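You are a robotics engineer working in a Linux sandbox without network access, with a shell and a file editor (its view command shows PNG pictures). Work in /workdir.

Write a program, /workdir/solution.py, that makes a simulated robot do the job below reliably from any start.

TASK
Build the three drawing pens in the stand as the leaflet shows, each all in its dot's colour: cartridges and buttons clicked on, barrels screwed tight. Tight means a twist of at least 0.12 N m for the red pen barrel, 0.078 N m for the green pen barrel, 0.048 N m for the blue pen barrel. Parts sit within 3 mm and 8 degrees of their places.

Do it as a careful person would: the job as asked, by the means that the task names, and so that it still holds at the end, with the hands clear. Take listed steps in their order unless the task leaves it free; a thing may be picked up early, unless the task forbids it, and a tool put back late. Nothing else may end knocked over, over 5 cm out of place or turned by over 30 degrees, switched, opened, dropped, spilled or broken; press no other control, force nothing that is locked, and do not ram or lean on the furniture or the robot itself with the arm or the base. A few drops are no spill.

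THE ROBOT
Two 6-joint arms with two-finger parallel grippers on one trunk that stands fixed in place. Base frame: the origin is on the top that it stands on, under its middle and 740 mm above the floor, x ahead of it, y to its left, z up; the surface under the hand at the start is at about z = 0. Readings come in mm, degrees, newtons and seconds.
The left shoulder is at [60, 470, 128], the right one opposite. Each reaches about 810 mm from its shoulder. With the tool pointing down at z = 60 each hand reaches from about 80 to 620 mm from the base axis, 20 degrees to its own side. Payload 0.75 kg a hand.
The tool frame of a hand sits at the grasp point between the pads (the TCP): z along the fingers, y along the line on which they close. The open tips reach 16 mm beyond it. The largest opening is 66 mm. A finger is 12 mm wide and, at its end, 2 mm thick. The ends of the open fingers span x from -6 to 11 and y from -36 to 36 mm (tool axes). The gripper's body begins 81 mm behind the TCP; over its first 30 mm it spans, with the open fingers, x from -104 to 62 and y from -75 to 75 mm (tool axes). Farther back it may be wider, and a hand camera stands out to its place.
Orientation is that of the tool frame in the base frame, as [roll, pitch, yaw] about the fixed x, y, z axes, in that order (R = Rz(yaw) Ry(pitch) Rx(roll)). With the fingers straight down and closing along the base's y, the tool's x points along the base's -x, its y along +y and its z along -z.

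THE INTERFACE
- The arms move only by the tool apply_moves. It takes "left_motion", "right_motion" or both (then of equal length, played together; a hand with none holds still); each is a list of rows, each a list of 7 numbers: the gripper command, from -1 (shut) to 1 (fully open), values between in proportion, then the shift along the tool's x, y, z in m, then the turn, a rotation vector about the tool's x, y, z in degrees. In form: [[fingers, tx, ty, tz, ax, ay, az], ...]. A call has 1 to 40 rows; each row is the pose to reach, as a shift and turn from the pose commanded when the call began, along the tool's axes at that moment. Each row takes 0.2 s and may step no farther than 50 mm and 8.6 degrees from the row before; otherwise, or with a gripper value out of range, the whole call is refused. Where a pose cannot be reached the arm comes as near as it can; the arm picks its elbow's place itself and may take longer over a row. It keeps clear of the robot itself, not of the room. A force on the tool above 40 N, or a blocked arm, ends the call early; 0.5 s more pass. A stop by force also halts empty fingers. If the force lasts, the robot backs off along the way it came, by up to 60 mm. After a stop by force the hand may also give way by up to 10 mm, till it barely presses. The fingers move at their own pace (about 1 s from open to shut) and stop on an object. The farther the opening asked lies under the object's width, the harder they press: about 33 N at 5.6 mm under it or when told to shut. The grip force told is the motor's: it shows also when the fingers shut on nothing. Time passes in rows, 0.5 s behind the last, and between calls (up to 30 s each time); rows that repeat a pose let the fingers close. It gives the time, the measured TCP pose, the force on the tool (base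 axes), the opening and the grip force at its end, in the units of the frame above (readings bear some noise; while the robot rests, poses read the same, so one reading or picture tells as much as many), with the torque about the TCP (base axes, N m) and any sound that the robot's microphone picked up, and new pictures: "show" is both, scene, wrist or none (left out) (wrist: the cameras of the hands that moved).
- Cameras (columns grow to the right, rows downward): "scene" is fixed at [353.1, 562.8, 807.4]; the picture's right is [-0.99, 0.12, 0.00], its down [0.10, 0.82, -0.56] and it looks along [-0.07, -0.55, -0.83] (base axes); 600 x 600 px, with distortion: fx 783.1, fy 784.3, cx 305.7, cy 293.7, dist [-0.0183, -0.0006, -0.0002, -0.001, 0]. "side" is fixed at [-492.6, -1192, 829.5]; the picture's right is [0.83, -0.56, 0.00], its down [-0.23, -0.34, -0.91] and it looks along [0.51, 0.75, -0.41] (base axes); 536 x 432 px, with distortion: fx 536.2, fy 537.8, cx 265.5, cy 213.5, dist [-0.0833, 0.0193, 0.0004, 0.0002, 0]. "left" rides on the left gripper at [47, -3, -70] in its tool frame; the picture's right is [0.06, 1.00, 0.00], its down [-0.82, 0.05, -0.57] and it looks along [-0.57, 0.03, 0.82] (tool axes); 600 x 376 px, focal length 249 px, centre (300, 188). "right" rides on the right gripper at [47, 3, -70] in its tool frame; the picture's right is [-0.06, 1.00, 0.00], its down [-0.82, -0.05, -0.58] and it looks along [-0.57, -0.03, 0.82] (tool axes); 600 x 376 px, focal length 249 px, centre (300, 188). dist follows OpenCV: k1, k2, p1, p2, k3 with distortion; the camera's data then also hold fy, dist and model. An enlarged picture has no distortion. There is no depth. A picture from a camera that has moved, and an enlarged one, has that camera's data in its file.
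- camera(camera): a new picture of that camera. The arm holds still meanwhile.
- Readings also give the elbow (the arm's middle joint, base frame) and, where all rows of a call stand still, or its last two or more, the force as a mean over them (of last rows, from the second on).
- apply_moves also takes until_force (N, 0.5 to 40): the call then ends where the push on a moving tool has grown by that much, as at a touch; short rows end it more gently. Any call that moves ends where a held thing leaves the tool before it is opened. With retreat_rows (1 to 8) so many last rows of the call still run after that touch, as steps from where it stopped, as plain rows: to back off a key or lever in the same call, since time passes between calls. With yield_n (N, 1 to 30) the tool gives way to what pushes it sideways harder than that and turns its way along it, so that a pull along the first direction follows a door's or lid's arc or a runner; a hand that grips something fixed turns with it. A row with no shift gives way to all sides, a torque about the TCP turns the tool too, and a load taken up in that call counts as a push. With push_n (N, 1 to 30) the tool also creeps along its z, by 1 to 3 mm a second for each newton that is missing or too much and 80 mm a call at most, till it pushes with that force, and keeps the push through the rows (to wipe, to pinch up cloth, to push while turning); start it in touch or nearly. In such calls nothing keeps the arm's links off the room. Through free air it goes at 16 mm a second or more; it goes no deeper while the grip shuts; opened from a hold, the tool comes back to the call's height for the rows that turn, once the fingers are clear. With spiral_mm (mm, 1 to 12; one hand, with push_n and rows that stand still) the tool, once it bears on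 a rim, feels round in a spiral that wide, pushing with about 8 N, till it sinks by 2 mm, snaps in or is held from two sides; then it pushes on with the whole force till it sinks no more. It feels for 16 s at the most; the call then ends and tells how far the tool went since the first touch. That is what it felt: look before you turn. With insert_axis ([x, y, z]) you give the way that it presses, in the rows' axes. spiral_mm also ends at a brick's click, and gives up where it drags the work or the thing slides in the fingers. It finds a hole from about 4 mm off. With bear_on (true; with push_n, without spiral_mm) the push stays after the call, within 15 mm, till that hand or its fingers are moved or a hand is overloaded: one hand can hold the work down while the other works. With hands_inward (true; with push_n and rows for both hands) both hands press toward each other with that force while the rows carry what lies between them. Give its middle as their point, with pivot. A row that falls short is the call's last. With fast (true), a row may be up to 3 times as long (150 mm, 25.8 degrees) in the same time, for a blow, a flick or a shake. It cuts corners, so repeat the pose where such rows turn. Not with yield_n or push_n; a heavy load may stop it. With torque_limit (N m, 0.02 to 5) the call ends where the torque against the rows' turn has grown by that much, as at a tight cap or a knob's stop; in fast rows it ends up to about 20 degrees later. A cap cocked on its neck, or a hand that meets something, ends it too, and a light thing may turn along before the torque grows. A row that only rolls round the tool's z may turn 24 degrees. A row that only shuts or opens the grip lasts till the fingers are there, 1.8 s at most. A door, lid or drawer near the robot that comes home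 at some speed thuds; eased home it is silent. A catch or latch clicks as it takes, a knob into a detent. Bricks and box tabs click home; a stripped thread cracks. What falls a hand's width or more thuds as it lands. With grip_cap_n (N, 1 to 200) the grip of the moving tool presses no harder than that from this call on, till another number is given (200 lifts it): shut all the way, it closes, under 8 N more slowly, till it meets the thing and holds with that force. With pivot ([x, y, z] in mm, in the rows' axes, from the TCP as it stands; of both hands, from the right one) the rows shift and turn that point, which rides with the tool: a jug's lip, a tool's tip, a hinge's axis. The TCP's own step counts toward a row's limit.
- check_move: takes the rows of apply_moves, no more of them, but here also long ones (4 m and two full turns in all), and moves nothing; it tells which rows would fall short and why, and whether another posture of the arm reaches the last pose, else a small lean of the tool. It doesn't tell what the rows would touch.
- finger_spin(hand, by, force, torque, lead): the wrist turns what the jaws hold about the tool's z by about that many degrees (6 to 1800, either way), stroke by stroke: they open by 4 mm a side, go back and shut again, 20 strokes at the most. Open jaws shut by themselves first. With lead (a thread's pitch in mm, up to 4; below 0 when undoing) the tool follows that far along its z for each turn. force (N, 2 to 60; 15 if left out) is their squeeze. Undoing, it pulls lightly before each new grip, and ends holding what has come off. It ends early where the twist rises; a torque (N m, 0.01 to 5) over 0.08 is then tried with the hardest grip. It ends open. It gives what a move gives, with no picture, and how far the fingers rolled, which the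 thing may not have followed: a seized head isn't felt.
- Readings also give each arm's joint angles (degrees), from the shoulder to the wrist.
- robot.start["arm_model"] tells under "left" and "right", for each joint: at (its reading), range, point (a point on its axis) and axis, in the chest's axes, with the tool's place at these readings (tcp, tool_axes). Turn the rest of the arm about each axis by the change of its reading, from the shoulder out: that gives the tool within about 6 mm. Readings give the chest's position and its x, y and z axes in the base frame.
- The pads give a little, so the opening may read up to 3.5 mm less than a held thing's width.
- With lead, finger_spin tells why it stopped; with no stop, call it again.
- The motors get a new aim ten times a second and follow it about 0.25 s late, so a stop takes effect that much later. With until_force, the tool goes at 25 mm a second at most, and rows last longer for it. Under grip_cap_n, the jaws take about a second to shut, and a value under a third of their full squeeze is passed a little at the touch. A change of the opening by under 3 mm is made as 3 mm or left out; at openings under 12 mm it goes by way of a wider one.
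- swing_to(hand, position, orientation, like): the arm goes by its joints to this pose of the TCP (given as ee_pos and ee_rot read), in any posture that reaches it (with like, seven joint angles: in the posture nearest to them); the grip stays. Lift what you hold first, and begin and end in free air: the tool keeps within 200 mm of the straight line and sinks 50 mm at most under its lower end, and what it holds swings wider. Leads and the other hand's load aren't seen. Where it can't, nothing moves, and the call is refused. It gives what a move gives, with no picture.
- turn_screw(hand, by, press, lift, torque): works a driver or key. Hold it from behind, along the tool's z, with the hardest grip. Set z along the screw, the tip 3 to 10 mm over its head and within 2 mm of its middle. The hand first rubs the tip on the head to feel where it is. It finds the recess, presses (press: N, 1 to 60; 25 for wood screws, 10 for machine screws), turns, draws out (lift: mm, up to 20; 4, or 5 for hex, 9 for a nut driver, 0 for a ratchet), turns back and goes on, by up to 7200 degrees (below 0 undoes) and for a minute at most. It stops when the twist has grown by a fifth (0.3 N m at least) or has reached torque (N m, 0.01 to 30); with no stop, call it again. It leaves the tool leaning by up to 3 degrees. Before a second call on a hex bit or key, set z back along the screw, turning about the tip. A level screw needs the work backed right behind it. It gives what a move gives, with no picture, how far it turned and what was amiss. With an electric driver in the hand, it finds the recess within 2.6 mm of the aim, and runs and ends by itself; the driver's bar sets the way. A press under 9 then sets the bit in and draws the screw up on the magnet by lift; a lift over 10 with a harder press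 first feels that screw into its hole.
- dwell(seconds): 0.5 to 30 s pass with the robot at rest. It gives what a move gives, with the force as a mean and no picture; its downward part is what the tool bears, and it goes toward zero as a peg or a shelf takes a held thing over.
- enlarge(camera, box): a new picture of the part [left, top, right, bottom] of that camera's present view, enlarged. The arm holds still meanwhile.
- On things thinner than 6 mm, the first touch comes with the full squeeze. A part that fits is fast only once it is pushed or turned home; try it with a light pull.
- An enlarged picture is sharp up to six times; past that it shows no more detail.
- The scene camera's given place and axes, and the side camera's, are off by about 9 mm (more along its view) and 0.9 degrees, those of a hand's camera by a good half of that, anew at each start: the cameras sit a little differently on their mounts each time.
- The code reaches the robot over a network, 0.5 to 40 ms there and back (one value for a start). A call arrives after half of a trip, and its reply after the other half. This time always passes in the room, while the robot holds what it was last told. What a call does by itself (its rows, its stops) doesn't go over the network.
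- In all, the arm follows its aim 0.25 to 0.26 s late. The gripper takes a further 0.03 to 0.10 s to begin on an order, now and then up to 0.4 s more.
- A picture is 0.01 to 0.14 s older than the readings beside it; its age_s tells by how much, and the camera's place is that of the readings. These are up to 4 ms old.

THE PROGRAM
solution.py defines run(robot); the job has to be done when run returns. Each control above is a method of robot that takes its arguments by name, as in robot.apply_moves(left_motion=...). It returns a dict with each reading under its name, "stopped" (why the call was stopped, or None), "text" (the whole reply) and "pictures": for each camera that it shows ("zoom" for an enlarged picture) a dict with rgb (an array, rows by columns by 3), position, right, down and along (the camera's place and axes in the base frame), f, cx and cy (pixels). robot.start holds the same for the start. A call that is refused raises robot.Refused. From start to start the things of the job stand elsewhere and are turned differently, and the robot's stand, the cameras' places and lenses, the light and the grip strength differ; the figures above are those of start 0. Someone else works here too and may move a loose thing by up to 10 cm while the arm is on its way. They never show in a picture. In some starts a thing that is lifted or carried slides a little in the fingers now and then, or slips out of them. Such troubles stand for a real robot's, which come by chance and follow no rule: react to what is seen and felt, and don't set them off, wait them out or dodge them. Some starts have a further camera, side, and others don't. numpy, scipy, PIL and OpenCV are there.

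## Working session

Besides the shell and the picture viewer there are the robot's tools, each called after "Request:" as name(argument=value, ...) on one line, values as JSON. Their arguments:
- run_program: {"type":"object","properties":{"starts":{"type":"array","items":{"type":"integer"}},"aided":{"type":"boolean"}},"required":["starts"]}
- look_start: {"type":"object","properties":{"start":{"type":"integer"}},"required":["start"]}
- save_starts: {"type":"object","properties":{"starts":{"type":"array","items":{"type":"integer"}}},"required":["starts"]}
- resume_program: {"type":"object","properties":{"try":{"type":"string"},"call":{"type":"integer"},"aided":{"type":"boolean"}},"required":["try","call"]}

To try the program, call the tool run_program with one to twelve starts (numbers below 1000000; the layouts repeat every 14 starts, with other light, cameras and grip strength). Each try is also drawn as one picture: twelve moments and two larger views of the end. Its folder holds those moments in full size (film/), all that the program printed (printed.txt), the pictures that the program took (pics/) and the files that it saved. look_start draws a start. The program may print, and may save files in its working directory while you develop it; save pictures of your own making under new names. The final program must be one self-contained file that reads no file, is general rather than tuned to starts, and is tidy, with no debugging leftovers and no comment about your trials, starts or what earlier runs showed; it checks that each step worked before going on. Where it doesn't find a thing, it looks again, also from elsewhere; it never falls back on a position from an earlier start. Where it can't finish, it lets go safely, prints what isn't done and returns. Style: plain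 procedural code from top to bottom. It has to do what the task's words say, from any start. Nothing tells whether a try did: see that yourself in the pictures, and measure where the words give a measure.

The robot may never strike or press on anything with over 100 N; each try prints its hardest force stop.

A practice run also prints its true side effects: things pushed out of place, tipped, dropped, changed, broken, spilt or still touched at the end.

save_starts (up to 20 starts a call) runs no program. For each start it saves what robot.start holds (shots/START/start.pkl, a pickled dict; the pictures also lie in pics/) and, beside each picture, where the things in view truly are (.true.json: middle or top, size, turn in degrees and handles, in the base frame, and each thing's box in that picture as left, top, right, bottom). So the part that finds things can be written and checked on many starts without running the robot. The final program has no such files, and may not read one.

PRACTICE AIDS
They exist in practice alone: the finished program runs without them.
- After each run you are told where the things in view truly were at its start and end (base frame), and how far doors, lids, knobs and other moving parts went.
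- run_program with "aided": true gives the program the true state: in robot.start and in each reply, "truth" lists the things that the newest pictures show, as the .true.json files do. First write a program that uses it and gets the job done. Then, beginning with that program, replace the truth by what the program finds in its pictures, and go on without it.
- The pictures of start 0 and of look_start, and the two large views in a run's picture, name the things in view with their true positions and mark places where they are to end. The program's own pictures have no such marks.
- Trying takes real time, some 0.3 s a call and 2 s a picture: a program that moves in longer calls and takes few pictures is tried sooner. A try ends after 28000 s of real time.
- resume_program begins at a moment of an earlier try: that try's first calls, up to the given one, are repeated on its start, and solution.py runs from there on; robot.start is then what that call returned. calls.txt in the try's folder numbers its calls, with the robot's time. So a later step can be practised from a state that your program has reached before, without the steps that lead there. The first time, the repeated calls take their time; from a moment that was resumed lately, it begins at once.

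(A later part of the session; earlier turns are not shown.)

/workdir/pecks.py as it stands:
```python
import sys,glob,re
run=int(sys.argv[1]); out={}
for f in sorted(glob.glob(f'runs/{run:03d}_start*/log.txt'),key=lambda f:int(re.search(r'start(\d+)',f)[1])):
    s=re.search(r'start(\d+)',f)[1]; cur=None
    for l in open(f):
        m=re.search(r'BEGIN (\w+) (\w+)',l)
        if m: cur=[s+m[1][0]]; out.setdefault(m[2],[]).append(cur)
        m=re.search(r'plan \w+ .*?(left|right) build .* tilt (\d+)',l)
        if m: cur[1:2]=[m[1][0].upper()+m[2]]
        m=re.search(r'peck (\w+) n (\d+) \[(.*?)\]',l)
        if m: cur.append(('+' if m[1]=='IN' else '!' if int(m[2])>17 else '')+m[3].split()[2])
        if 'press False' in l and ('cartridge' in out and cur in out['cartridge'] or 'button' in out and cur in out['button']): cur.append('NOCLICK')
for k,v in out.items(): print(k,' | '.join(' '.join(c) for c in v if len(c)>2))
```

Request:
run_program(starts=[15,16,17,18,19,20,21,23,24,25,26,27], aided=true)

```text
start 15: the program ran to its end; ended at 1624 s after 824 calls; force stops 0; side effects: none; picture: runs/032_start15/film.png
truly, at the start (base frame, mm): red nib unit middle [389.0, 254.0, 20.0], turned -163.0 degrees; green nib unit middle [424.0, 36.0, 20.0], turned -122.0 degrees; blue nib unit middle [337.0, 396.0, 8.0], turned -124.0 degrees; red ink cartridge middle [345.0, 210.0, 40.0], turned -90.0 degrees; red pen barrel middle [345.0, -130.0, 55.0], turned -90.0 degrees; red end button middle [387.0, -243.0, 20.0], turned 93.0 degrees; green ink cartridge middle [345.0, 320.0, 40.0], turned -90.0 degrees; green pen barrel middle [345.0, -185.0, 55.0], turned -90.0 degrees; green end button middle [366.0, -34.0, 20.0], turned 45.0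 degrees; blue ink cartridge middle [345.0, 265.0, 40.0], turned -90.0 degrees; blue pen barrel middle [345.0, -240.0, 55.0], turned -90.0 degrees; blue end button middle [205.0, -112.0, 20.0], turned 12.0 degrees; pen stand middle [295.0, 40.0, 30.0], turned -90.0 degrees; pen parts board middle [295.0, 40.0, 19.0], turned -90.0 degrees
truly, at the end (base frame, mm): red nib unit middle [303.0, 100.0, 47.0], turned -153.0 degrees; green nib unit middle [303.0, 41.0, 47.0], turned 29.0 degrees; blue nib unit middle [303.0, -20.0, 47.0], turned 89.0 degrees; red ink cartridge middle [303.0, 101.0, 91.0], turned -114.0 degrees; red pen barrel middle [303.0, 100.0, 100.0], turned 157.0 degrees; red end button middle [303.0, 100.0, 141.0], turned -105.0 degrees; green ink cartridge middle [303.0, 41.0, 91.0], turned -121.0 degrees; green pen barrel middle [303.0, 41.0, 100.0], turned 91.0 degrees; green end button middle [303.0, 41.0, 141.0], turned -64.0 degrees; blue ink cartridge middle [303.0, -20.0, 91.0], turned 128.0 degrees; blue pen barrel middle [303.0, -20.0, 100.0], turned -172.0 degrees; blue end button middle [303.0, -20.0, 141.0], turned 83.0 degrees
All three pens are built.

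start 16: the program ran to its end; ended at 1375 s after 757 calls; force stops 0; side effects: none; picture: runs/032_start16/film.png
truly, at the start (base frame, mm): red nib unit middle [432.0, 145.0, 20.0], turned -61.0 degrees; green nib unit middle [444.0, -8.0, 20.0], turned -52.0 degrees; blue nib unit middle [358.0, 292.0, 20.0], turned -102.0 degrees; red ink cartridge middle [395.0, 210.0, 40.0], turned -90.0 degrees; red pen barrel middle [395.0, -130.0, 55.0], turned -90.0 degrees; red end button middle [438.0, -284.0, 20.0], turned -98.0 degrees; green ink cartridge middle [395.0, 320.0, 40.0], turned -90.0 degrees; green pen barrel middle [395.0, -185.0, 55.0], turned -90.0 degrees; green end button middle [448.0, -54.0, 20.0], turned -60.0 degrees; blue ink cartridge middle [395.0, 265.0, 40.0], turned -90.0 degrees; blue pen barrel middle [395.0, -240.0, 55.0], turned -90.0 degrees; blue end button middle [349.0, -242.0, 20.0], turned -50.0 degrees; pen stand middle [345.0, 40.0, 30.0], turned -90.0 degrees; pen parts board middle [345.0, 40.0, 19.0], turned -90.0 degrees
truly, at the end (base frame, mm): red nib unit middle [353.0, 100.0, 47.0], turned 28.0 degrees; green nib unit middle [352.0, 40.0, 47.0], turned 28.0 degrees; blue nib unit middle [352.0, -20.0, 47.0], turned -33.0 degrees; red ink cartridge middle [353.0, 100.0, 91.0], turned -103.0 degrees; red pen barrel middle [353.0, 100.0, 100.0], turned -144.0 degrees; red end button middle [353.0, 100.0, 141.0], turned -157.0 degrees; green ink cartridge middle [352.0, 40.0, 91.0], turned -122.0 degrees; green pen barrel middle [352.0, 40.0, 100.0], turned -171.0 degrees; green end button middle [352.0, 40.0, 141.0], turned -79.0 degrees; blue ink cartridge middle [352.0, -20.0, 91.0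], turned 105.0 degrees; blue pen barrel middle [352.0, -20.0, 100.0], turned 157.0 degrees; blue end button middle [352.0, -20.0, 141.0], turned -149.0 degrees
All three pens are built.

start 17: the program ran to its end; ended at 1405 s after 790 calls; force stops 0; side effects: none; picture: runs/032_start17/film.png
truly, at the start (base frame, mm): red nib unit middle [416.0, 100.0, 20.0], turned 135.0 degrees; green nib unit middle [339.0, 174.0, 20.0], turned 11.0 degrees; blue nib unit middle [222.0, 320.0, 20.0], turned 57.0 degrees; red ink cartridge middle [395.0, 210.0, 40.0], turned -90.0 degrees; red pen barrel middle [395.0, -130.0, 55.0], turned -90.0 degrees; red end button middle [413.0, -286.0, 20.0], turned 52.0 degrees; green ink cartridge middle [395.0, 320.0, 40.0], turned -90.0 degrees; green pen barrel middle [395.0, -185.0, 55.0], turned -90.0 degrees; green end button middle [337.0, -171.0, 20.0], turned -13.0 degrees; blue ink cartridge middle [395.0, 265.0, 40.0], turned -90.0 degrees; blue pen barrel middle [395.0, -240.0, 55.0], turned -90.0 degrees; blue end button middle [237.0, -260.0, 20.0], turned -31.0 degrees; pen stand middle [345.0, 40.0, 30.0], turned -90.0 degrees; pen parts board middle [345.0, 40.0, 19.0], turned -90.0 degrees; drawing pen set leaflet middle [619.0, 15.0, 133.0], turned -90.0 degrees
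truly, at the end (base frame, mm): red nib unit middle [353.0, 100.0, 47.0], turned 28.0 degrees; green nib unit middle [352.0, 40.0, 47.0], turned 28.0 degrees; blue nib unit middle [352.0, -20.0, 47.0], turned -33.0 degrees; red ink cartridge middle [353.0, 100.0, 91.0], turned -112.0 degrees; red pen barrel middle [353.0, 100.0, 100.0], turned -146.0 degrees; red end button middle [353.0, 100.0, 141.0], turned -7.0 degrees; green ink cartridge middle [352.0, 40.0, 91.0], turned -123.0 degrees; green pen barrel middle [352.0, 40.0, 100.0], turned -169.0 degrees; green end button middle [352.0, 40.0, 141.0], turned -123.0 degrees; blue ink cartridge middle [353.0, -19.0, 91.0], turned 116.0 degrees; blue pen barrel middle [352.0, -20.0, 100.0], turned 146.0 degrees; blue end button middle [352.0, -20.0, 141.0], turned -141.0 degrees
All three pens are built.

start 18: the program ran to its end; ended at 1569 s after 897 calls; force stops 0; side effects: none; picture: runs/032_start18/film.png
truly, at the start (base frame, mm): red nib unit middle [350.0, 223.0, 20.0], turned -5.0 degrees; green nib unit middle [424.0, 237.0, 20.0], turned -105.0 degrees; blue nib unit middle [363.0, 330.0, 20.0], turned 47.0 degrees; red ink cartridge middle [395.0, 210.0, 40.0], turned -90.0 degrees; red pen barrel middle [395.0, -130.0, 55.0], turned -90.0 degrees; red end button middle [236.0, -217.0, 20.0], turned 10.0 degrees; green ink cartridge middle [395.0, 320.0, 40.0], turned -90.0 degrees; green pen barrel middle [395.0, -185.0, 55.0], turned -90.0 degrees; green end button middle [412.0, 71.0, 20.0], turned 78.0 degrees; blue ink cartridge middle [395.0, 265.0, 40.0], turned -90.0 degrees; blue pen barrel middle [395.0, -240.0, 55.0], turned -90.0 degrees; blue end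 button middle [412.0, -289.0, 20.0], turned 96.0 degrees
truly, at the end (base frame, mm): red nib unit middle [352.0, 101.0, 47.0], turned -151.0 degrees; green nib unit middle [352.0, 41.0, 47.0], turned -153.0 degrees; blue nib unit middle [352.0, -19.0, 47.0], turned -31.0 degrees; red ink cartridge middle [352.0, 101.0, 91.0], turned -103.0 degrees; red pen barrel middle [352.0, 101.0, 100.0], turned -178.0 degrees; red end button middle [352.0, 101.0, 141.0], turned 155.0 degrees; green ink cartridge middle [352.0, 41.0, 91.0], turned -123.0 degrees; green pen barrel middle [352.0, 41.0, 100.0], turned 149.0 degrees; green end button middle [352.0, 41.0, 141.0], turned 128.0 degrees; blue ink cartridge middle [352.0, -19.0, 91.0], turned 19.0 degrees; blue pen barrel middle [352.0, -19.0, 100.0], turned 59.0 degrees; blue end button middle [352.0, -19.0, 141.0], turned -113.0 degrees
the fingers do not get round the green barrel
All three pens are built.

start 19: the program ran to its end; ended at 1414 s after 769 calls; force stops 0; side effects: none; picture: runs/032_start19/film.png
truly, at the start (base frame, mm): red nib unit middle [388.0, 34.0, 20.0], turned -1.0 degrees; green nib unit middle [286.0, 217.0, 20.0], turned -142.0 degrees; blue nib unit middle [233.0, 356.0, 20.0], turned 148.0 degrees; red ink cartridge middle [345.0, 210.0, 40.0], turned -90.0 degrees; red pen barrel middle [345.0, -130.0, 55.0], turned -90.0 degrees; red end button middle [430.0, -255.0, 20.0], turned -173.0 degrees; green ink cartridge middle [345.0, 320.0, 40.0], turned -90.0 degrees; green pen barrel middle [345.0, -185.0, 55.0], turned -90.0 degrees; green end button middle [294.0, 166.0, 20.0], turned -116.0 degrees; blue ink cartridge middle [345.0, 265.0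, 40.0], turned -90.0 degrees; blue pen barrel middle [345.0, -240.0, 55.0], turned -90.0 degrees; blue end button middle [397.0, -198.0, 20.0], turned -90.0 degrees; pen stand middle [295.0, 40.0, 30.0], turned -90.0 degrees; pen parts board middle [295.0, 40.0, 19.0], turned -90.0 degrees; drawing pen set leaflet middle [567.0, 60.0, 133.0], turned -91.0 degrees
truly, at the end (base frame, mm): red nib unit middle [303.0, 100.0, 47.0], turned -152.0 degrees; green nib unit middle [303.0, 40.0, 47.0], turned 27.0 degrees; blue nib unit middle [303.0, -20.0, 47.0], turned -33.0 degrees; red ink cartridge middle [303.0, 100.0, 91.0], turned -113.0 degrees; red pen barrel middle [303.0, 100.0, 100.0], turned 163.0 degrees; red end button middle [303.0, 100.0, 141.0], turned -52.0 degrees; green ink cartridge middle [303.0, 40.0, 91.0], turned -122.0 degrees; green pen barrel middle [303.0, 40.0, 100.0], turned 1.0 degrees; green end button middle [303.0, 40.0, 141.0], turned 123.0 degrees; blue ink cartridge middle [303.0, -20.0, 91.0], turned -4.0 degrees; blue pen barrel middle [303.0, -20.0, 100.0], turned 36.0 degrees; blue end button middle [303.0, -20.0, 141.0], turned 50.0 degrees
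All three pens are built.

start 20: the program ran to its end; ended at 1485 s after 831 calls; force stops 0; side effects: none; picture: runs/032_start20/film.png
truly, at the start (base frame, mm): red nib unit middle [369.0, 179.0, 20.0], turned -32.0 degrees; green nib unit middle [305.0, 162.0, 26.0], turned 60.0 degrees; blue nib unit middle [218.0, 338.0, 20.0], turned -47.0 degrees; red ink cartridge middle [395.0, 210.0, 40.0], turned -90.0 degrees; red pen barrel middle [395.0, -130.0, 55.0], turned -90.0 degrees; red end button middle [422.0, -197.0, 20.0], turned -174.0 degrees; green ink cartridge middle [395.0, 320.0, 40.0], turned -90.0 degrees; green pen barrel middle [395.0, -185.0, 55.0], turned -90.0 degrees; green end button middle [464.0, -16.0, 20.0], turned 88.0 degrees; blue ink cartridge middle [395.0, 265.0, 40.0], turned -90.0 degrees; blue pen barrel middle [395.0, -240.0, 55.0], turned -90.0 degrees; blue end button middle [197.0, -26.0, 20.0], turned 155.0 degrees
truly, at the end (base frame, mm): red nib unit middle [353.0, 100.0, 47.0], turned -151.0 degrees; green nib unit middle [352.0, 40.0, 47.0], turned 28.0 degrees; blue nib unit middle [352.0, -20.0, 47.0], turned -33.0 degrees; red ink cartridge middle [353.0, 100.0, 91.0], turned -102.0 degrees; red pen barrel middle [353.0, 100.0, 100.0], turned -144.0 degrees; red end button middle [353.0, 100.0, 141.0], turned 78.0 degrees; green ink cartridge middle [352.0, 40.0, 91.0], turned -123.0 degrees; green pen barrel middle [352.0, 40.0, 100.0], turned -173.0 degrees; green end button middle [352.0, 40.0, 141.0], turned 98.0 degrees; blue ink cartridge middle [352.0, -20.0, 91.0], turned 27.0 degrees; blue pen barrel middle [352.0, -20.0, 100.0], turned 157.0 degrees; blue end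 button middle [352.0, -20.0, 141.0], turned 4.0 degrees
All three pens are built.

start 21: the program ran to its end; ended at 1702 s after 1004 calls; force stops 0; side effects: none; picture: runs/032_start21/film.png
truly, at the start (base frame, mm): red nib unit middle [369.0, 263.0, 20.0], turned 113.0 degrees; green nib unit middle [357.0, 168.0, 20.0], turned -49.0 degrees; blue nib unit middle [222.0, 343.0, 20.0], turned -82.0 degrees; red ink cartridge middle [395.0, 210.0, 40.0], turned -90.0 degrees; red pen barrel middle [395.0, -130.0, 55.0], turned -90.0 degrees; red end button middle [206.0, -113.0, 20.0], turned 179.0 degrees; green ink cartridge middle [395.0, 320.0, 40.0], turned -90.0 degrees; green pen barrel middle [395.0, -185.0, 55.0], turned -90.0 degrees; green end button middle [436.0, 90.0, 20.0], turned -30.0 degrees; blue ink cartridge middle [395.0, 265.0, 40.0], turned -90.0 degrees; blue pen barrel middle [395.0, -240.0, 55.0], turned -90.0 degrees; blue end button middle [202.0, -160.0, 20.0], turned -157.0 degrees; pen stand middle [345.0, 40.0, 30.0], turned -90.0 degrees
truly, at the end (base frame, mm): red nib unit middle [353.0, 101.0, 47.0], turned -152.0 degrees; green nib unit middle [352.0, 41.0, 47.0], turned 28.0 degrees; blue nib unit middle [352.0, -19.0, 47.0], turned -33.0 degrees; red ink cartridge middle [353.0, 101.0, 91.0], turned -111.0 degrees; red pen barrel middle [353.0, 101.0, 100.0], turned 44.0 degrees; red end button middle [353.0, 101.0, 141.0], turned -132.0 degrees; green ink cartridge middle [352.0, 41.0, 91.0], turned -123.0 degrees; green pen barrel middle [352.0, 41.0, 100.0], turned 28.0 degrees; green end button middle [352.0, 41.0, 141.0], turned 50.0 degrees; blue ink cartridge middle [352.0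, -19.0, 91.0], turned 111.0 degrees; blue pen barrel middle [352.0, -19.0, 100.0], turned 158.0 degrees; blue end button middle [352.0, -19.0, 141.0], turned -36.0 degrees
All three pens are built.

start 23: the program ran to its end; ended at 1721 s after 1082 calls; force stops 0; side effects: none; picture: runs/032_start23/film.png
truly, at the start (base frame, mm): red nib unit middle [472.0, 93.0, 20.0], turned -20.0 degrees; green nib unit middle [410.0, 145.0, 20.0], turned -59.0 degrees; blue nib unit middle [256.0, 78.0, 20.0], turned 162.0 degrees; red ink cartridge middle [395.0, 210.0, 40.0], turned -90.0 degrees; red pen barrel middle [395.0, -130.0, 55.0], turned -90.0 degrees; red end button middle [385.0, -296.0, 20.0], turned 77.0 degrees; green ink cartridge middle [395.0, 320.0, 40.0], turned -90.0 degrees; green pen barrel middle [395.0, -185.0, 55.0], turned -90.0 degrees; green end button middle [284.0, -101.0, 20.0], turned 83.0 degrees; blue ink cartridge middle [395.0, 265.0, 40.0], turned -90.0 degrees; blue pen barrel middle [395.0, -240.0, 55.0], turned -90.0 degrees; blue end button middle [257.0, -228.0, 20.0], turned 161.0 degrees
truly, at the end (base frame, mm): red nib unit middle [352.0, 101.0, 47.0], turned -153.0 degrees; green nib unit middle [352.0, 41.0, 47.0], turned -151.0 degrees; blue nib unit middle [352.0, -20.0, 47.0], turned -32.0 degrees; red ink cartridge middle [352.0, 100.0, 92.0], turned -114.0 degrees; red pen barrel middle [352.0, 101.0, 100.0], turned -144.0 degrees; red end button middle [352.0, 101.0, 141.0], turned 7.0 degrees; green ink cartridge middle [352.0, 41.0, 91.0], turned -121.0 degrees; green pen barrel middle [352.0, 41.0, 100.0], turned 53.0 degrees; green end button middle [352.0, 41.0, 141.0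], turned -7.0 degrees; blue ink cartridge middle [352.0, -20.0, 91.0], turned 8.0 degrees; blue pen barrel middle [352.0, -20.0, 100.0], turned 148.0 degrees; blue end button middle [352.0, -20.0, 141.0], turned -68.0 degrees
All three pens are built.

start 24: the program ran to its end; ended at 1479 s after 797 calls; force stops 0; side effects: none; picture: runs/032_start24/film.png
truly, at the start (base frame, mm): red nib unit middle [304.0, 177.0, 20.0], turned 167.0 degrees; green nib unit middle [279.0, 87.0, 20.0], turned -136.0 degrees; blue nib unit middle [431.0, 310.0, 20.0], turned 100.0 degrees; red ink cartridge middle [395.0, 210.0, 40.0], turned -90.0 degrees; red pen barrel middle [395.0, -130.0, 55.0], turned -90.0 degrees; red end button middle [459.0, -292.0, 20.0], turned -100.0 degrees; green ink cartridge middle [395.0, 320.0, 40.0], turned -90.0 degrees; green pen barrel middle [395.0, -185.0, 55.0], turned -90.0 degrees; green end button middle [457.0, 57.0, 20.0], turned 146.0 degrees; blue ink cartridge middle [395.0, 265.0, 40.0], turned -90.0 degrees; blue pen barrel middle [395.0, -240.0, 55.0], turned -90.0 degrees; blue end button middle [204.0, -167.0, 20.0], turned 161.0 degrees
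truly, at the end (base frame, mm): red nib unit middle [352.0, 100.0, 47.0], turned -153.0 degrees; green nib unit middle [352.0, 40.0, 47.0], turned 28.0 degrees; blue nib unit middle [352.0, -20.0, 47.0], turned -33.0 degrees; red ink cartridge middle [352.0, 100.0, 91.0], turned -104.0 degrees; red pen barrel middle [352.0, 100.0, 100.0], turned -148.0 degrees; red end button middle [352.0, 100.0, 141.0], turned -161.0 degrees; green ink cartridge middle [353.0, 40.0, 91.0], turned -122.0 degrees; green pen barrel middle [352.0, 40.0, 100.0], turned 70.0 degrees; green end button middle [352.0, 40.0, 141.0], turned -113.0 degrees; blue ink cartridge middle [352.0, -20.0, 91.0], turned 107.0 degrees; blue pen barrel middle [352.0, -20.0, 100.0], turned 166.0 degrees; blue end button middle [352.0, -20.0, 141.0], turned 41.0 degrees
All three pens are built.

start 25: the program ran to its end; ended at 1533 s after 837 calls; force stops 0; side effects: none; picture: runs/032_start25/film.png
truly, at the start (base frame, mm): red nib unit middle [456.0, 100.0, 20.0], turned 168.0 degrees; green nib unit middle [351.0, -111.0, 20.0], turned 131.0 degrees; blue nib unit middle [458.0, 297.0, 20.0], turned -135.0 degrees; red ink cartridge middle [395.0, 210.0, 40.0], turned -90.0 degrees; red pen barrel middle [395.0, -130.0, 55.0], turned -90.0 degrees; red end button middle [228.0, -287.0, 20.0], turned 13.0 degrees; green ink cartridge middle [395.0, 320.0, 40.0], turned -90.0 degrees; green pen barrel middle [395.0, -185.0, 55.0], turned -90.0 degrees; green end button middle [277.0, -95.0, 20.0], turned -147.0 degrees; blue ink cartridge middle [395.0, 265.0, 40.0], turned -90.0 degrees; blue pen barrel middle [395.0, -240.0, 55.0], turned -90.0 degrees; blue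 end button middle [426.0, -276.0, 20.0], turned -73.0 degrees; pen stand middle [345.0, 40.0, 30.0], turned -90.0 degrees; pen parts board middle [345.0, 40.0, 19.0], turned -90.0 degrees
truly, at the end (base frame, mm): red nib unit middle [353.0, 101.0, 47.0], turned -153.0 degrees; green nib unit middle [353.0, 41.0, 47.0], turned -153.0 degrees; blue nib unit middle [353.0, -19.0, 47.0], turned -33.0 degrees; red ink cartridge middle [353.0, 101.0, 92.0], turned -104.0 degrees; red pen barrel middle [353.0, 101.0, 100.0], turned -152.0 degrees; red end button middle [353.0, 101.0, 141.0], turned -179.0 degrees; green ink cartridge middle [353.0, 41.0, 91.0], turned -133.0 degrees; green pen barrel middle [353.0, 41.0, 100.0], turned -153.0 degrees; green end button middle [353.0, 41.0, 141.0], turned -92.0 degrees; blue ink cartridge middle [353.0, -19.0, 91.0], turned 97.0 degrees; blue pen barrel middle [353.0, -19.0, 100.0], turned 172.0 degrees; blue end button middle [353.0, -19.0, 141.0], turned -153.0 degrees
All three pens are built.

start 26: the program ran to its end; ended at 1534 s after 835 calls; force stops 0; side effects: none; picture: runs/032_start26/film.png
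truly, at the start (base frame, mm): red nib unit middle [490.0, 245.0, 20.0], turned 179.0 degrees; green nib unit middle [439.0, 18.0, 20.0], turned -167.0 degrees; blue nib unit middle [272.0, 64.0, 20.0], turned -41.0 degrees; red ink cartridge middle [395.0, 210.0, 40.0], turned -90.0 degrees; red pen barrel middle [395.0, -130.0, 55.0], turned -90.0 degrees; red end button middle [447.0, -295.0, 20.0], turned -47.0 degrees; green ink cartridge middle [395.0, 320.0, 40.0], turned -90.0 degrees; green pen barrel middle [395.0, -185.0, 55.0], turned -90.0 degrees; green end button middle [439.0, 108.0, 20.0], turned 3.0 degrees; blue ink cartridge middle [395.0, 265.0, 40.0], turned -90.0 degrees; blue pen barrel middle [395.0, -240.0, 55.0], turned -90.0 degrees; blue end button middle [477.0, -200.0, 20.0], turned 103.0 degrees
truly, at the end (base frame, mm): red nib unit middle [353.0, 100.0, 47.0], turned -152.0 degrees; green nib unit middle [353.0, 41.0, 47.0], turned 27.0 degrees; blue nib unit middle [352.0, -20.0, 47.0], turned -33.0 degrees; red ink cartridge middle [353.0, 101.0, 91.0], turned -103.0 degrees; red pen barrel middle [353.0, 100.0, 100.0], turned 175.0 degrees; red end button middle [353.0, 100.0, 141.0], turned 90.0 degrees; green ink cartridge middle [353.0, 41.0, 91.0], turned -124.0 degrees; green pen barrel middle [353.0, 41.0, 100.0], turned 34.0 degrees; green end button middle [353.0, 41.0, 141.0], turned 103.0 degrees; blue ink cartridge middle [352.0, -20.0, 91.0], turned 17.0 degrees; blue pen barrel middle [352.0, -20.0, 100.0], turned 55.0 degrees; blue end button middle [352.0, -20.0, 141.0], turned -177.0 degrees
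All three pens are built.

start 27: the program ran to its end; ended at 1594 s after 832 calls; force stops 0; side effects: none; picture: runs/032_start27/film.png
truly, at the start (base frame, mm): red nib unit middle [377.0, 169.0, 20.0], turned -31.0 degrees; green nib unit middle [278.0, -96.0, 20.0], turned -131.0 degrees; blue nib unit middle [205.0, 300.0, 20.0], turned 123.0 degrees; red ink cartridge middle [345.0, 210.0, 40.0], turned -90.0 degrees; red pen barrel middle [345.0, -130.0, 55.0], turned -90.0 degrees; red end button middle [147.0, -249.0, 20.0], turned 15.0 degrees; green ink cartridge middle [345.0, 320.0, 40.0], turned -90.0 degrees; green pen barrel middle [345.0, -185.0, 55.0], turned -90.0 degrees; green end button middle [403.0, -122.0, 20.0], turned -43.0 degrees; blue ink cartridge middle [345.0, 265.0, 40.0], turned -90.0 degrees; blue pen barrel middle [345.0, -240.0, 55.0], turned -90.0 degrees; blue end button middle [250.0, -283.0, 20.0], turned -65.0 degrees
truly, at the end (base frame, mm): red nib unit middle [303.0, 100.0, 47.0], turned -153.0 degrees; green nib unit middle [303.0, 40.0, 47.0], turned 31.0 degrees; blue nib unit middle [303.0, -20.0, 47.0], turned -33.0 degrees; red ink cartridge middle [303.0, 100.0, 91.0], turned -103.0 degrees; red pen barrel middle [303.0, 100.0, 100.0], turned 146.0 degrees; red end button middle [303.0, 100.0, 141.0], turned 165.0 degrees; green ink cartridge middle [303.0, 41.0, 91.0], turned -119.0 degrees; green pen barrel middle [303.0, 40.0, 100.0], turned 81.0 degrees; green end button middle [303.0, 40.0, 141.0], turned 100.0 degrees; blue ink cartridge middle [303.0, -20.0, 91.0], turned 126.0 degrees; blue pen barrel middle [303.0, -20.0, 100.0], turned 136.0 degrees; blue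 end button middle [303.0, -20.0, 141.0], turned -24.0 degrees
All three pens are built.
```

```bash
cd /workdir; for d in runs/032_start*; do echo "== $d"; grep -h "SETBACK\|REFUSED" $d/log.txt | cut -c1-150; grep -h "tighten" $d/log.txt | awk '{printf "%s/%s ", $4,$6} END {print ""}'; grep -ho "heard[^']*" $d/log.txt | sed 's/[0-9.]\+//g' | sort | uniq -c | tr '\n' ';'; echo; done; python3 pecks.py 32
```

```text
== runs/032_start15
0.182/0.201 0.156/0.146 0.130/0.107 
      6 heard: snap;
== runs/032_start16
0.208/0.201 0.148/0.146 0.123/0.107 
      6 heard: snap;
== runs/032_start17
0.203/0.201 0.161/0.146 0.111/0.107 
      6 heard: snap;
== runs/032_start18
[508 t962] SETBACK in pick_up the fingers do not get round the green barrel
0.209/0.201 0.128/0.107 0.159/0.146 
      6 heard: snap;
== runs/032_start19
0.182/0.201 0.137/0.146 0.140/0.107 
      6 heard: snap;
== runs/032_start20
0.204/0.201 0.153/0.146 0.141/0.107 
      6 heard: snap;
== runs/032_start21
0.129/0.201 0.209/0.201 0.156/0.146 0.110/0.107 
      6 heard: snap;
== runs/032_start23
0.233/0.201 0.164/0.146 0.123/0.107 
      6 heard: snap;
== runs/032_start24
0.207/0.201 0.152/0.146 0.113/0.107 
      6 heard: snap;
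== runs/032_start25
0.188/0.201 0.153/0.146 0.108/0.107 
      6 heard: snap;
== runs/032_start26
0.201/0.201 0.156/0.146 0.117/0.107 
      6 heard: snap;
== runs/032_start27
0.208/0.201 0.152/0.146 0.109/0.107 
      6 heard: snap;
nib 15r L45 +3.5 | 15g L45 +2.8 | 15b L50 +4.6 | 16r L50 +7.4 | 16g L45 +5.5 | 16b R45 +3.2 | 17r L45 +6.3 | 17g L45 +2.7 | 17b L45 +3.8 | 18r L45 +4.6 | 18g L45 +2.7 | 18b L50 +7. | 19r L45 +4.8 | 19g L50 +4.7 | 19b R45 +3.7 | 20r L45 +4.1 | 20g L45 +1.6 | 20b L45 7.9 +7. | 21r L45 +3.7 | 21g L45 +4.6 | 21b R45 +3.1 | 23r L45 +6.4 | 23g L45 +5.1 | 23b R45 +-0.1 | 24r L45 +3.7 | 24g L45 +6.4 | 24b L45 +4.4 | 25r L45 +4. | 25g L45 +3.5 | 25b R45 +6.6 | 26r L45 +5.1 | 26g L45 +4. | 26b L45 +4.1 | 27r L45 +3.2 | 27g L45 +3.9 | 27b R45 +3.7
cartridge 15r L0 +5. | 15g L0 +5. | 15b L15 +5.6 | 16r L0 +4.8 | 16g L0 +5.3 | 16b L15 +5.1 | 17r L0 +5.1 | 17g L0 +5.5 | 17b L15 +4.8 | 18r L0 +5.7 | 18g L0 +5.1 | 18b L15 +4.8 | 19r L0 +4.8 | 19g L0 +4.8 | 19b L15 +5.4 | 20r L0 +4.6 | 20g L0 +4.8 | 20b L15 +5.3 | 21r L0 +4.7 | 21g L0 +4.8 | 21b L15 +5.4 | 23r L0 +5.2 | 23g L0 7.4 7.4 7.8 8.7 7.7 7.6 7.4 7.5 7.1 +5.6 | 23b L15 6.4 +5.5 | 24r L0 +5.2 | 24g L0 +5.1 | 24b L15 6.1 6.4 +5.6 | 25r L0 +5.1 | 25g L0 +5.2 | 25b L15 +5.1 | 26r L0 +5.2 | 26g L0 +4.7 | 26b L15 6.7 !14.8 6.9 +5.6 | 27r L0 +4.9 | 27g L0 +5. | 27b L15 +5.2
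barrel 15r R30 +47. | 15g R15 +48.9 | 15b R15 +48.8 | 16r R45 54.8 +47.7 | 16g R30 +49.9 | 16b R15 +47.3 | 17r R45 +49. | 17g R30 54.5 54.3 +48.5 | 17b R15 54.4 +50.3 | 18r R45 +47.8 | 18b R15 +48.9 | 18g R30 +48.2 | 19r R30 52.8 +51. | 19g R30 +46.6 | 19b R15 +50.6 | 20r R45 54.6 54.7 54.4 +49.1 | 20g R30 +50.5 | 20b R15 +46.6 | 21r R45 +47.9 | 21g R30 +47.8 | 21b R15 +46.9 | 23r R45 +47.8 | 23g R30 53.5 +48.4 | 23b R15 +49. | 24r R45 +48.3 | 24g R30 +50.9 | 24b R15 +45.8 | 25r R45 +48.3 | 25g R30 +48.7 | 25b R15 +49.8 | 26r R45 +47.8 | 26g R30 +47.2 | 26b R15 +50.2 | 27r R30 +46. | 27g R15 +43.3 | 27b R0 +51.2
button 15r R30 +0.9 | 15g R15 +1.4 | 15b R0 +1.5 | 16r R45 +1.5 | 16g R30 +1.4 | 16b R15 +1.1 | 17r R45 +1.2 | 17g R30 +1.3 | 17b R15 +1.3 | 18r R45 +1. | 18g L0 5.9 +2.3 | 18b R15 5.3 !5. +1.6 | 19r R30 +1. | 19g L0 +2.4 | 19b R0 +1.3 | 20r R30 6.7 +1.9 | 20g R30 5.9 +1.9 | 20b R15 +2.4 | 21r L15 !12.9 +2.2 | 21g L0 6.4 6.4 6.6 9.7 6.7 6.6 6.5 6.2 7.5 7.2 7.3 7.5 6.7 6.6 7.2 6.9 6.7 6.9 +3.3 | 21b R15 +1.1 | 23r R45 +1. | 23g L15 6.4 6.5 6.7 6.8 7.1 7. 7.3 7.5 7.7 7.5 7.3 7.5 7.6 7.4 7.5 7.7 7.6 7.4 6.3 +1.9 | 23b R15 +1.9 | 24r R45 +1.1 | 24g L15 +0.9 | 24b R15 +3.2 | 25r R45 6.1 +3.8 | 25g L15 +1.4 | 25b R15 +1.4 | 26r R45 +1.1 | 26g L0 +1.7 | 26b R15 +3. | 27r R30 +1. | 27g R15 5.8 5.7 +2.3 | 27b R0 +0.8
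```

View /workdir/runs/032_start23/film.png

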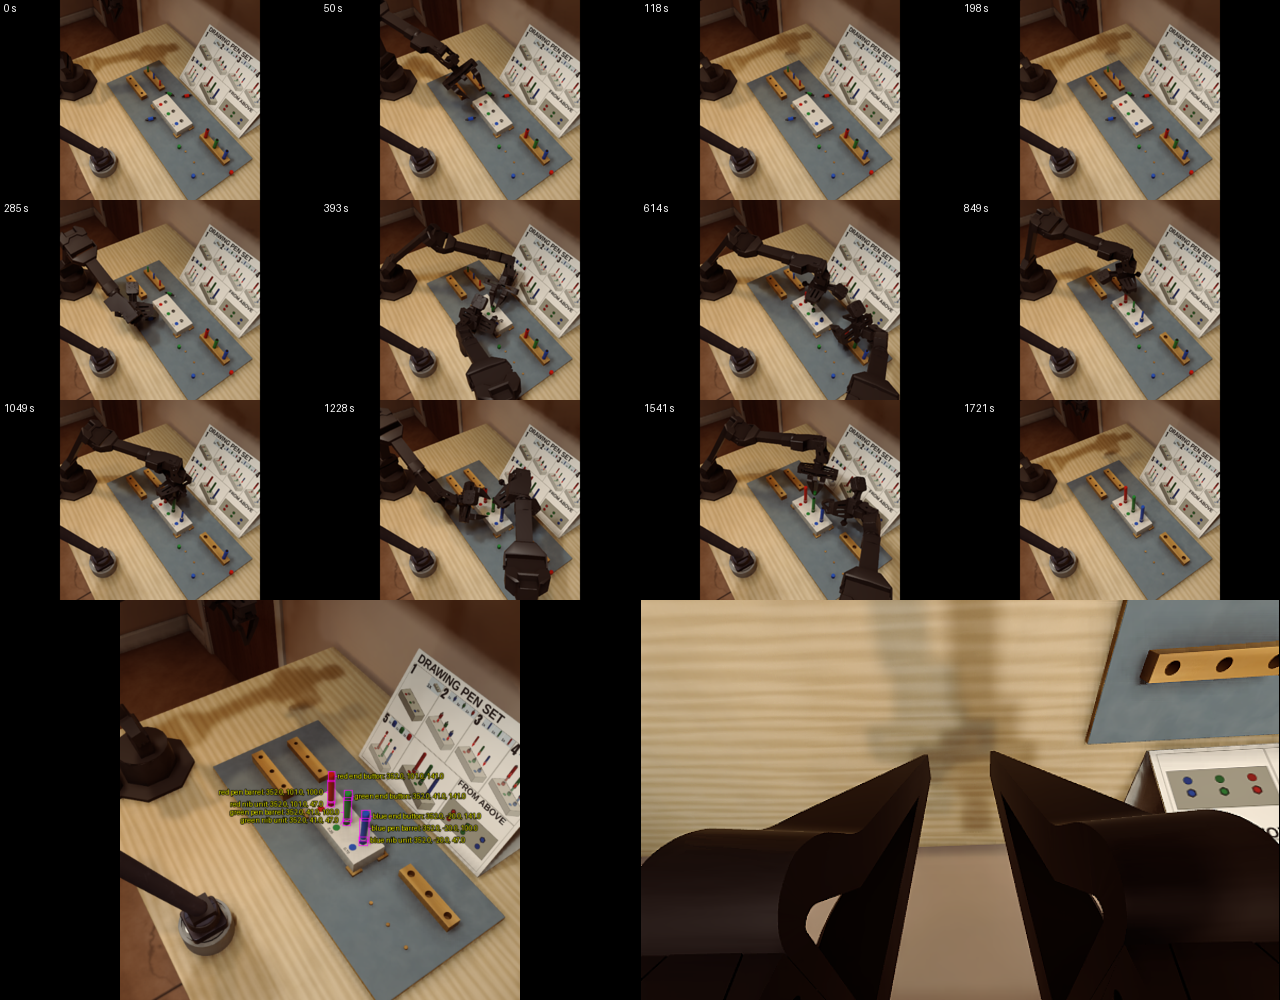

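```bash
cd /workdir && awk '/BEGIN green button/,/DONE green button/' runs/032_start21/log.txt | cut -c1-210 | head -70
```

```text
[762 t1428] BEGIN green button
[762 t1428] plan green button left build merit -0.4 tilt 0 q [-53.  34.  54.  -4.  93. -92.] cpu 0.6
[766 t1443]   rest green button o [91.2 49.7 11.9] mid [91.2 49.7 19.4] ax [-0.1  0. ] head 155 sc 72 sh [0.5  0.96] shift [ 0.   0.   0.  -0.2] cut
[779 t1455] picked 13.4
[784 t1472]   post [ 0.81  0.51 -0.29] dist 239 cpu 0.5
[789 t1472]   pen green barrel o [ 8.2 -0.  60.9] mid [ 8.5  0.4 98.8] ax [0.4 0.5] head 52 sc 214 sh [0.5  0.96] shift [ 0.  0. -0. -0.] cut [0.3, 0.3]
[789 t1472]   hand green button o [  9.7  -2.  156.2] mid [  9.6  -2.  163.7] ax [-0.3  0.4] head 134 sc 21 sh [0.5  0.91] shift [ 0.  0. -0.  0.] cut [ 0.3 -0.3  1.6  0.   0.1 -0. ] open 13.4
[803 t1484]   peck rim n 14 [1.8 0.3 6.4] [-1.1 -1.2]
[806 t1487]   peck rim n 3 [ 0.7 -1.4  6.4] [-0.3  0. ]
[813 t1489]   pen green barrel o [ 8.5  0.1 60.5] mid [ 9.2  0.7 98.5] ax [1. 1.] head 44 sc 208 sh [0.5  0.95] shift [ 0.  0. -0. -0.] cut [0.3, 0.3]
[813 t1489]   hand green button o [  7.8   0.8 154.9] mid [  7.8   0.8 162.4] ax [0.1 0.3] head 75 sc 22 sh [0.5  0.91] shift [ 0.  0. -0. -0.] cut [ 0.2 -0.1  0.   0.   0.2  0. ] open 13.4
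[816 t1493]   peck rim n 3 [ 1.  -1.2  6.6] [-0.2  0.1]
[820 t1496]   peck rim n 4 [ 0.3 -1.   9.7] [-0.3  0.6]
[827 t1499]   pen green barrel o [ 8.5  0.2 60.4] mid [ 9.1  1.  98.4] ax [1.  1.1] head 49 sc 210 sh [0.5  0.96] shift [0. 0. 0. 0.] cut [0.3, 0.3]
[827 t1499]   hand green button o [  9.4   0.7 157.1] mid [  9.4   0.7 164.6] ax [ 0.2 -0. ] head -9 sc 20 sh [0.5  0.89] shift [ 0.  0. -0. -0.] cut [ 0.1 -0.2 -0.1  0.   0.1 -0. ] open 13.4
[831 t1504]   peck rim n 4 [-0.4 -1.7  6.7] [ 0.1 -0.2]
[836 t1508]   peck rim n 5 [ 0.3 -0.6  6.6] [ 0.  -0.4]
[839 t1516]   post [-0.07  0.96 -0.26] dist 237 cpu 0.6
[844 t1517]   pen green barrel o [ 7.8  0.3 60.4] mid [ 7.6  1.2 98.4] ax [-0.3  1.4] head 103 sc 135 sh [0.5  0.97] shift [ 0.   0.   0.3 -0. ] cut [0.3, 1.0]
[844 t1517]   hand green button o [  8.8   1.5 153.9] mid [  8.8   1.5 161.4] ax [-0.3  0.1] head 155 sc 23 sh [0.5  0.89] shift [ 0.  0.  0. -0.] cut [-0.5  0.1 -0.2 -0.1 -0.3 -0. ] open 13.4
[853 t1525]   peck rim n 9 [ 0.6 -0.4  6.5] [-0.1 -0.2]
[858 t1530]   peck rim n 5 [-0.4 -0.2  6.2] [ 0.3 -0.7]
[865 t1532]   pen green barrel o [ 7.7  0.7 60. ] mid [ 7.4  2.3 98. ] ax [-0.5  2.4] head 102 sc 134 sh [0.5  0.96] shift [ 0.   0.  -0.  -0.3] cut [0.3, 1.0]
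[865 t1532]   hand green button o [  7.9   1.7 154.4] mid [  7.9   1.7 161.9] ax [-0.3 -0. ] head -174 sc 24 sh [0.5  0.92] shift [0. 0. 0. 0.] cut [-0.3  0.   0.5 -0.  -0.1 -0. ] open 13.4
[868 t1536]   peck rim n 3 [-0.1 -0.5  7.5] [-0.  -0.1]
[871 t1538]   peck rim n 3 [ 1.6 -2.   7.2] [-0.1  0.1]
[878 t1540]   pen green barrel o [ 7.7  1.1 59.8] mid [ 7.3  2.8 97.8] ax [-0.6  2.6] head 102 sc 134 sh [0.5  0.96] shift [ 0.   0.  -0.  -0.2] cut [0.3, 1.0]
[878 t1540]   hand green button o [  7.5   3.5 154.3] mid [  7.5   3.6 161.8] ax [-0.2  0.3] head 124 sc 25 sh [0.5  0.92] shift [ 0.  0. -0. -0.] cut [-0.1 -0.  -0.1 -0.   0.  -0. ] open 13.4
[883 t1546]   peck rim n 5 [ 0.3 -0.5  7.3] [ 0.2 -0.2]
[886 t1548]   peck rim n 3 [ 0.6 -0.8  7.5] [ 0.1 -0.3]
[890 t1560]   post [ 0.91  0.28 -0.3 ] dist 188 cpu 0.6
[895 t1560]   pen green barrel o [ 8.2  0.5 60.3] mid [ 8.8  0.7 98.3] ax [0.9 0.4] head 23 sc 190 sh [0.5  0.95] shift [0.  0.  0.3 0.4] cut [0.3, 1.0]
[895 t1560]   hand green button o [  6.9   5.6 153.9] mid [  6.9   5.7 161.4] ax [-0.2  0.4] head 116 sc 24 sh [0.5  0.86] shift [ 0.  0.  0. -0.] cut [ 0.9  0.5 -0.2  0.   0.1 -0. ] open 13.4
[899 t1565]   peck rim n 4 [ 0.3 -1.   6.7] [-0.1 -0.3]
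[904 t1569]   peck rim n 5 [ 0.  -0.1  6.6] [ 0.3 -0.7]
[911 t1572]   pen green barrel o [ 8.6  0.6 60.5] mid [ 9.7  1.1 98.4] ax [1.6 0.6] head 21 sc 178 sh [0.5  0.93] shift [0.  0.  0.2 0.2] cut [0.3, 1.0]
[911 t1572]   hand green button o [  9.5   1.4 156.4] mid [  9.4   1.4 163.9] ax [-0.3  0. ] head 175 sc 25 sh [0.5 0.9] shift [0. 0. 0. 0.] cut [ 0.2  0.1  0.5  0.  -0.1 -0. ] open 13.3
[915 t1576]   peck rim n 4 [ 0.6 -1.3  7.2] [-0.1  0. ]
[920 t1580]   peck rim n 5 [-0.  -0.8  6.9] [ 0.3 -0.2]
[927 t1582]   pen green barrel o [ 8.5  0.6 60.6] mid [ 9.4  0.9 98.6] ax [1.4 0.5] head 19 sc 158 sh [0.5 0.9] shift [0.  0.  0.1 0.1] cut [0.3, 1.0]
[927 t1582]   hand green button o [ 11.9   1.  156.2] mid [ 11.9   1.  163.7] ax [-0.2  0. ] head 169 sc 26 sh [0.5 0.9] shift [ 0.  0. -0.  0.] cut [-0.3 -0.1 -0.   0.  -0.  -0. ] open 13.3
[934 t1589]   peck rim n 7 [ 0.1 -0.3  6.7] [ 0.5 -0.3]
[941 t1594]   peck rim n 7 [ 0.  -0.8  6.9] [ 0.4 -0.5]
[945 t1609]   post [-0.7   0.66 -0.29] dist 239 cpu 0.5
[950 t1609]   pen green barrel o [ 7.7  0.4 60.5] mid [ 6.9  1.  98.5] ax [-1.2  0.9] head 142 sc 236 sh [0.5  0.98] shift [0. 0. 0. 0.] cut [0.3, 0.3]
[950 t1609]   hand green button o [ 10.9   1.8 158.2] mid [ 10.9   1.8 165.7] ax [-0.5  0.3] head 152 sc 15 sh [0.5  0.89] shift [ 0.  0.  0. -0.] cut [-0.  -0.  -0.4  0.  -0.2 -0. ] open 13.3
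[954 t1614]   peck IN n 4 [ 1.3 -1.1  3.3] [ 0.2 -0.3]
   [955 t1615 apply_moves]  ['heard: snap']
[955 t1615]   press True n 1 [ 1.  -0.6  0.6] [-0.1  0.2]
[961 t1619]   pen green button o [  8.5  -0.7 133.6] mid [  8.5  -0.8 141.1] ax [ 0.4 -0.5] head -53 sc 30 sh [0.5  0.78] shift [ 0.  0. -0.  0.] cut [0.3, 0.3]
[961 t1619]   inspect 0.6
[961 t1619] DONE green button
```

```bash
cd /workdir && awk '/BEGIN green button/,/DONE green button/' runs/032_start23/log.txt | cut -c1-210 | head -70
```

```text
[834 t1442] BEGIN green button
[834 t1442] plan green button left build merit -1.0 tilt 15 q [-51.  34.  57. -13.  87. -93.] cpu 0.7
[839 t1462]   rest green button o [ -61.1 -141.3   12.2] mid [ -61.1 -141.3   19.7] ax [-0.1 -0. ] head -159 sc 113 sh [0.93 0.92] shift [-0.   0.   0.4  0.1]
[849 t1471] picked 13.2
[855 t1496]   post [ 0.82  0.51 -0.28] dist 192 cpu 0.6
[860 t1496]   pen green barrel o [ 8.4  0.2 60.6] mid [ 8.9  0.6 98.6] ax [0.7 0.7] head 43 sc 180 sh [0.5 0.9] shift [ 0.  0. -0. -0.] cut [0.3, 0.3]
[860 t1496]   hand green button o [  8.6  -0.  152.8] mid [  8.7   0.  160.3] ax [0.5 0.3] head 33 sc 28 sh [0.5  0.93] shift [ 0.  0. -0. -0.] cut [ 0.6 -0.3 -1.1  0.1  0.4 -0. ] open 13.2
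[867 t1503]   peck rim n 7 [-0.1  0.1  6.4] [1.3 0.1]
[873 t1508]   peck rim n 6 [ 0.  -0.7  6.5] [ 0.7 -0.3]
[880 t1510]   pen green barrel o [ 8.9  0.4 60.1] mid [10.   1.2 98.1] ax [1.8 1.2] head 35 sc 218 sh [0.5  0.96] shift [ 0.  0.  0. -0.] cut [0.3, 0.3]
[880 t1510]   hand green button o [ 10.6   1.6 154.5] mid [ 10.6   1.6 162. ] ax [ 0.  -0.1] head -75 sc 29 sh [0.5  0.93] shift [ 0.  0. -0. -0.] cut [ 0.1 -0.  -0.3  0.   0.  -0. ] open 13.2
[884 t1514]   peck rim n 4 [ 0.7 -0.6  6.7] [0.1 0.2]
[889 t1518]   peck rim n 5 [ 1.3 -1.1  6.8] [ 0.3 -0. ]
[896 t1521]   pen green barrel o [ 9.   0.6 59.9] mid [10.3  1.5 97.9] ax [1.9 1.4] head 36 sc 219 sh [0.5  0.96] shift [ 0.  0.  0. -0.] cut [0.3, 0.3]
[896 t1521]   hand green button o [ 13.    2.  153.5] mid [ 12.9   2.  161. ] ax [-0.3 -0.1] head -154 sc 29 sh [0.5  0.93] shift [ 0.  0. -0. -0.] cut [ 0.3 -0.1  0.1  0.  -0.1 -0. ] open 13.2
[900 t1525]   peck rim n 4 [-0.5 -1.9  7.1] [0.6 0.4]
[911 t1533]   peck rim n 11 [-0.  -0.9  7. ] [ 0.8 -0.3]
[914 t1541]   post [ 0.07  0.95 -0.29] dist 189 cpu 0.4
[919 t1542]   pen green barrel o [ 8.   1.2 59.8] mid [ 8.   2.9 97.8] ax [-0.1  2.5] head 92 sc 77 sh [0.5  0.96] shift [ 0.   0.   0.4 -0.2] cut [0.3, 1.0]
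[919 t1542]   hand green button o [ 12.5   2.5 155.3] mid [ 12.4   2.6 162.8] ax [-0.5  0.1] head 166 sc 31 sh [0.5  0.93] shift [0. 0. 0. 0.] cut [-0.7 -0.1  0.1 -0.  -0.1 -0. ] open 13.2
[931 t1552]   peck rim n 12 [ 1.8 -0.9  7.3] [0.7 0.5]
[934 t1554]   peck rim n 3 [-0.  -1.5  7.5] [0.  0.2]
[941 t1556]   pen green barrel o [ 7.8  1.6 60. ] mid [ 7.6  3.  98. ] ax [-0.2  2.1] head 96 sc 78 sh [0.5  0.96] shift [0.  0.  0.5 0.1] cut [0.3, 1.0]
[941 t1556]   hand green button o [  6.1   4.9 155.7] mid [  6.1   4.9 163.2] ax [-0.1  0.2] head 109 sc 31 sh [0.5  0.93] shift [ 0.  0. -0.  0.] cut [-0.1 -0.1  0.3 -0.  -0.1  0. ] open 13.2
[947 t1562]   peck rim n 6 [ 1.1 -0.9  7.7] [ 0.1 -0.2]
[950 t1564]   peck rim n 3 [ 0.9 -1.5  7.5] [0.2 0.1]
[957 t1567]   pen green barrel o [ 7.7  2.  60. ] mid [ 7.7  3.4 98. ] ax [-0.  2.] head 91 sc 78 sh [0.5  0.96] shift [ 0.   0.   0.3 -0. ] cut [0.3, 1.0]
[957 t1567]   hand green button o [  7.7   3.9 156.2] mid [  7.6   3.9 163.7] ax [-0.3 -0.2] head -154 sc 31 sh [0.5  0.93] shift [ 0.  0. -0.  0.] cut [-0.1 -0.1 -0.1  0.  -0.3 -0. ] open 13.2
[963 t1572]   peck rim n 6 [-0.6 -1.2  7.3] [ 0.3 -0.2]
[968 t1576]   peck rim n 5 [ 1.3 -1.4  7.5] [0.  0.6]
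[971 t1586]   post [-0.61  0.75 -0.26] dist 237 cpu 0.4
[976 t1586]   pen green barrel o [ 7.   1.1 59.7] mid [ 5.7  2.6 97.7] ax [-1.9  2.2] head 132 sc 221 sh [0.5  0.96] shift [ 0.   0.   0.1 -0. ] cut [0.3, 0.3]
[976 t1586]   hand green button o [  9.3   4.6 155.3] mid [  9.3   4.6 162.8] ax [-0.2  0.3] head 122 sc 20 sh [0.5  0.91] shift [ 0.  0. -0. -0.] cut [ 0.6 -0.3 -0.2 -0.   0.2 -0. ] open 13.2
[982 t1592]   peck rim n 6 [-0.1  0.6  7.6] [ 0.4 -0.6]
[987 t1596]   peck rim n 5 [ 1.  -0.3  7.4] [ 0.3 -0.4]
[994 t1598]   pen green barrel o [ 7.   1.  59.7] mid [ 5.5  2.7 97.6] ax [-2.3  2.5] head 132 sc 215 sh [0.5  0.95] shift [0. 0. 0. 0.] cut [0.3, 0.3]
[994 t1598]   hand green button o [  5.2   4.4 154.3] mid [  5.2   4.4 161.8] ax [-0.3  0.2] head 152 sc 20 sh [0.5  0.91] shift [ 0.  0. -0. -0.] cut [ 0.2 -0.1 -0.1 -0.  -0.1 -0. ] open 13.2
[997 t1602]   peck rim n 3 [ 0.4 -0.4  7.5] [ 0.3 -0.2]
[1000 t1604]   peck rim n 3 [ 0.3 -0.8  7.7] [0.  0.1]
[1007 t1607]   pen green barrel o [ 7.2  0.9 59.9] mid [ 5.8  2.4 97.8] ax [-2.1  2.3] head 132 sc 204 sh [0.5  0.93] shift [ 0.  0. -0.  0.] cut [0.3, 0.3]
[1007 t1607]   hand green button o [  4.1   3.5 155.3] mid [  4.1   3.6 162.8] ax [-0.1  0.3] head 106 sc 18 sh [0.5  0.88] shift [ 0.  0. -0.  0.] cut [ 0.3 -0.2  0.2 -0.   0.1  0. ] open 13.2
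[1010 t1610]   peck rim n 3 [ 1.  -0.5  7.6] [ 0.1 -0.1]
[1015 t1614]   peck rim n 5 [ 1.1 -1.3  7.4] [-0.2  0.1]
[1020 t1629]   post [ 0.92  0.27 -0.29] dist 190 cpu 0.5
[1025 t1630]   pen green barrel o [ 8.   0.2 60. ] mid [ 8.7  0.5 98. ] ax [1.1 0.4] head 21 sc 193 sh [0.5  0.93] shift [0.  0.  0.1 0.2] cut [0.3, 1.0]
[1025 t1630]   hand green button o [  4.2   4.2 154.6] mid [  4.2   4.2 162.1] ax [0. 0.] head 60 sc 35 sh [0.5  0.92] shift [0. 0. 0. 0.] cut [ 0.7  0.7 -1.1  0.1 -0.1 -0. ] open 13.2
[1031 t1635]   peck rim n 6 [-0.   0.7  6.3] [-0.1 -0.5]
[1038 t1641]   peck IN n 7 [ 1.1 -0.4  1.9] [ 0.1 -0.7]
   [1039 t1642 apply_moves]  ['heard: snap']
[1039 t1642]   press True n 1 [ 0.1 -1.6  0.5] [ 0.2 -0.2]
[1045 t1646]   pen green button o [  7.9   0.2 133.4] mid [  7.8   0.3 140.9] ax [-0.8  0.3] head 160 sc 51 sh [0.77 0.74] shift [ 0.   0.  -0.2 -0.1] [0.3, 1.0]
[1045 t1646]   inspect 0.4
[1045 t1646] DONE green button
```

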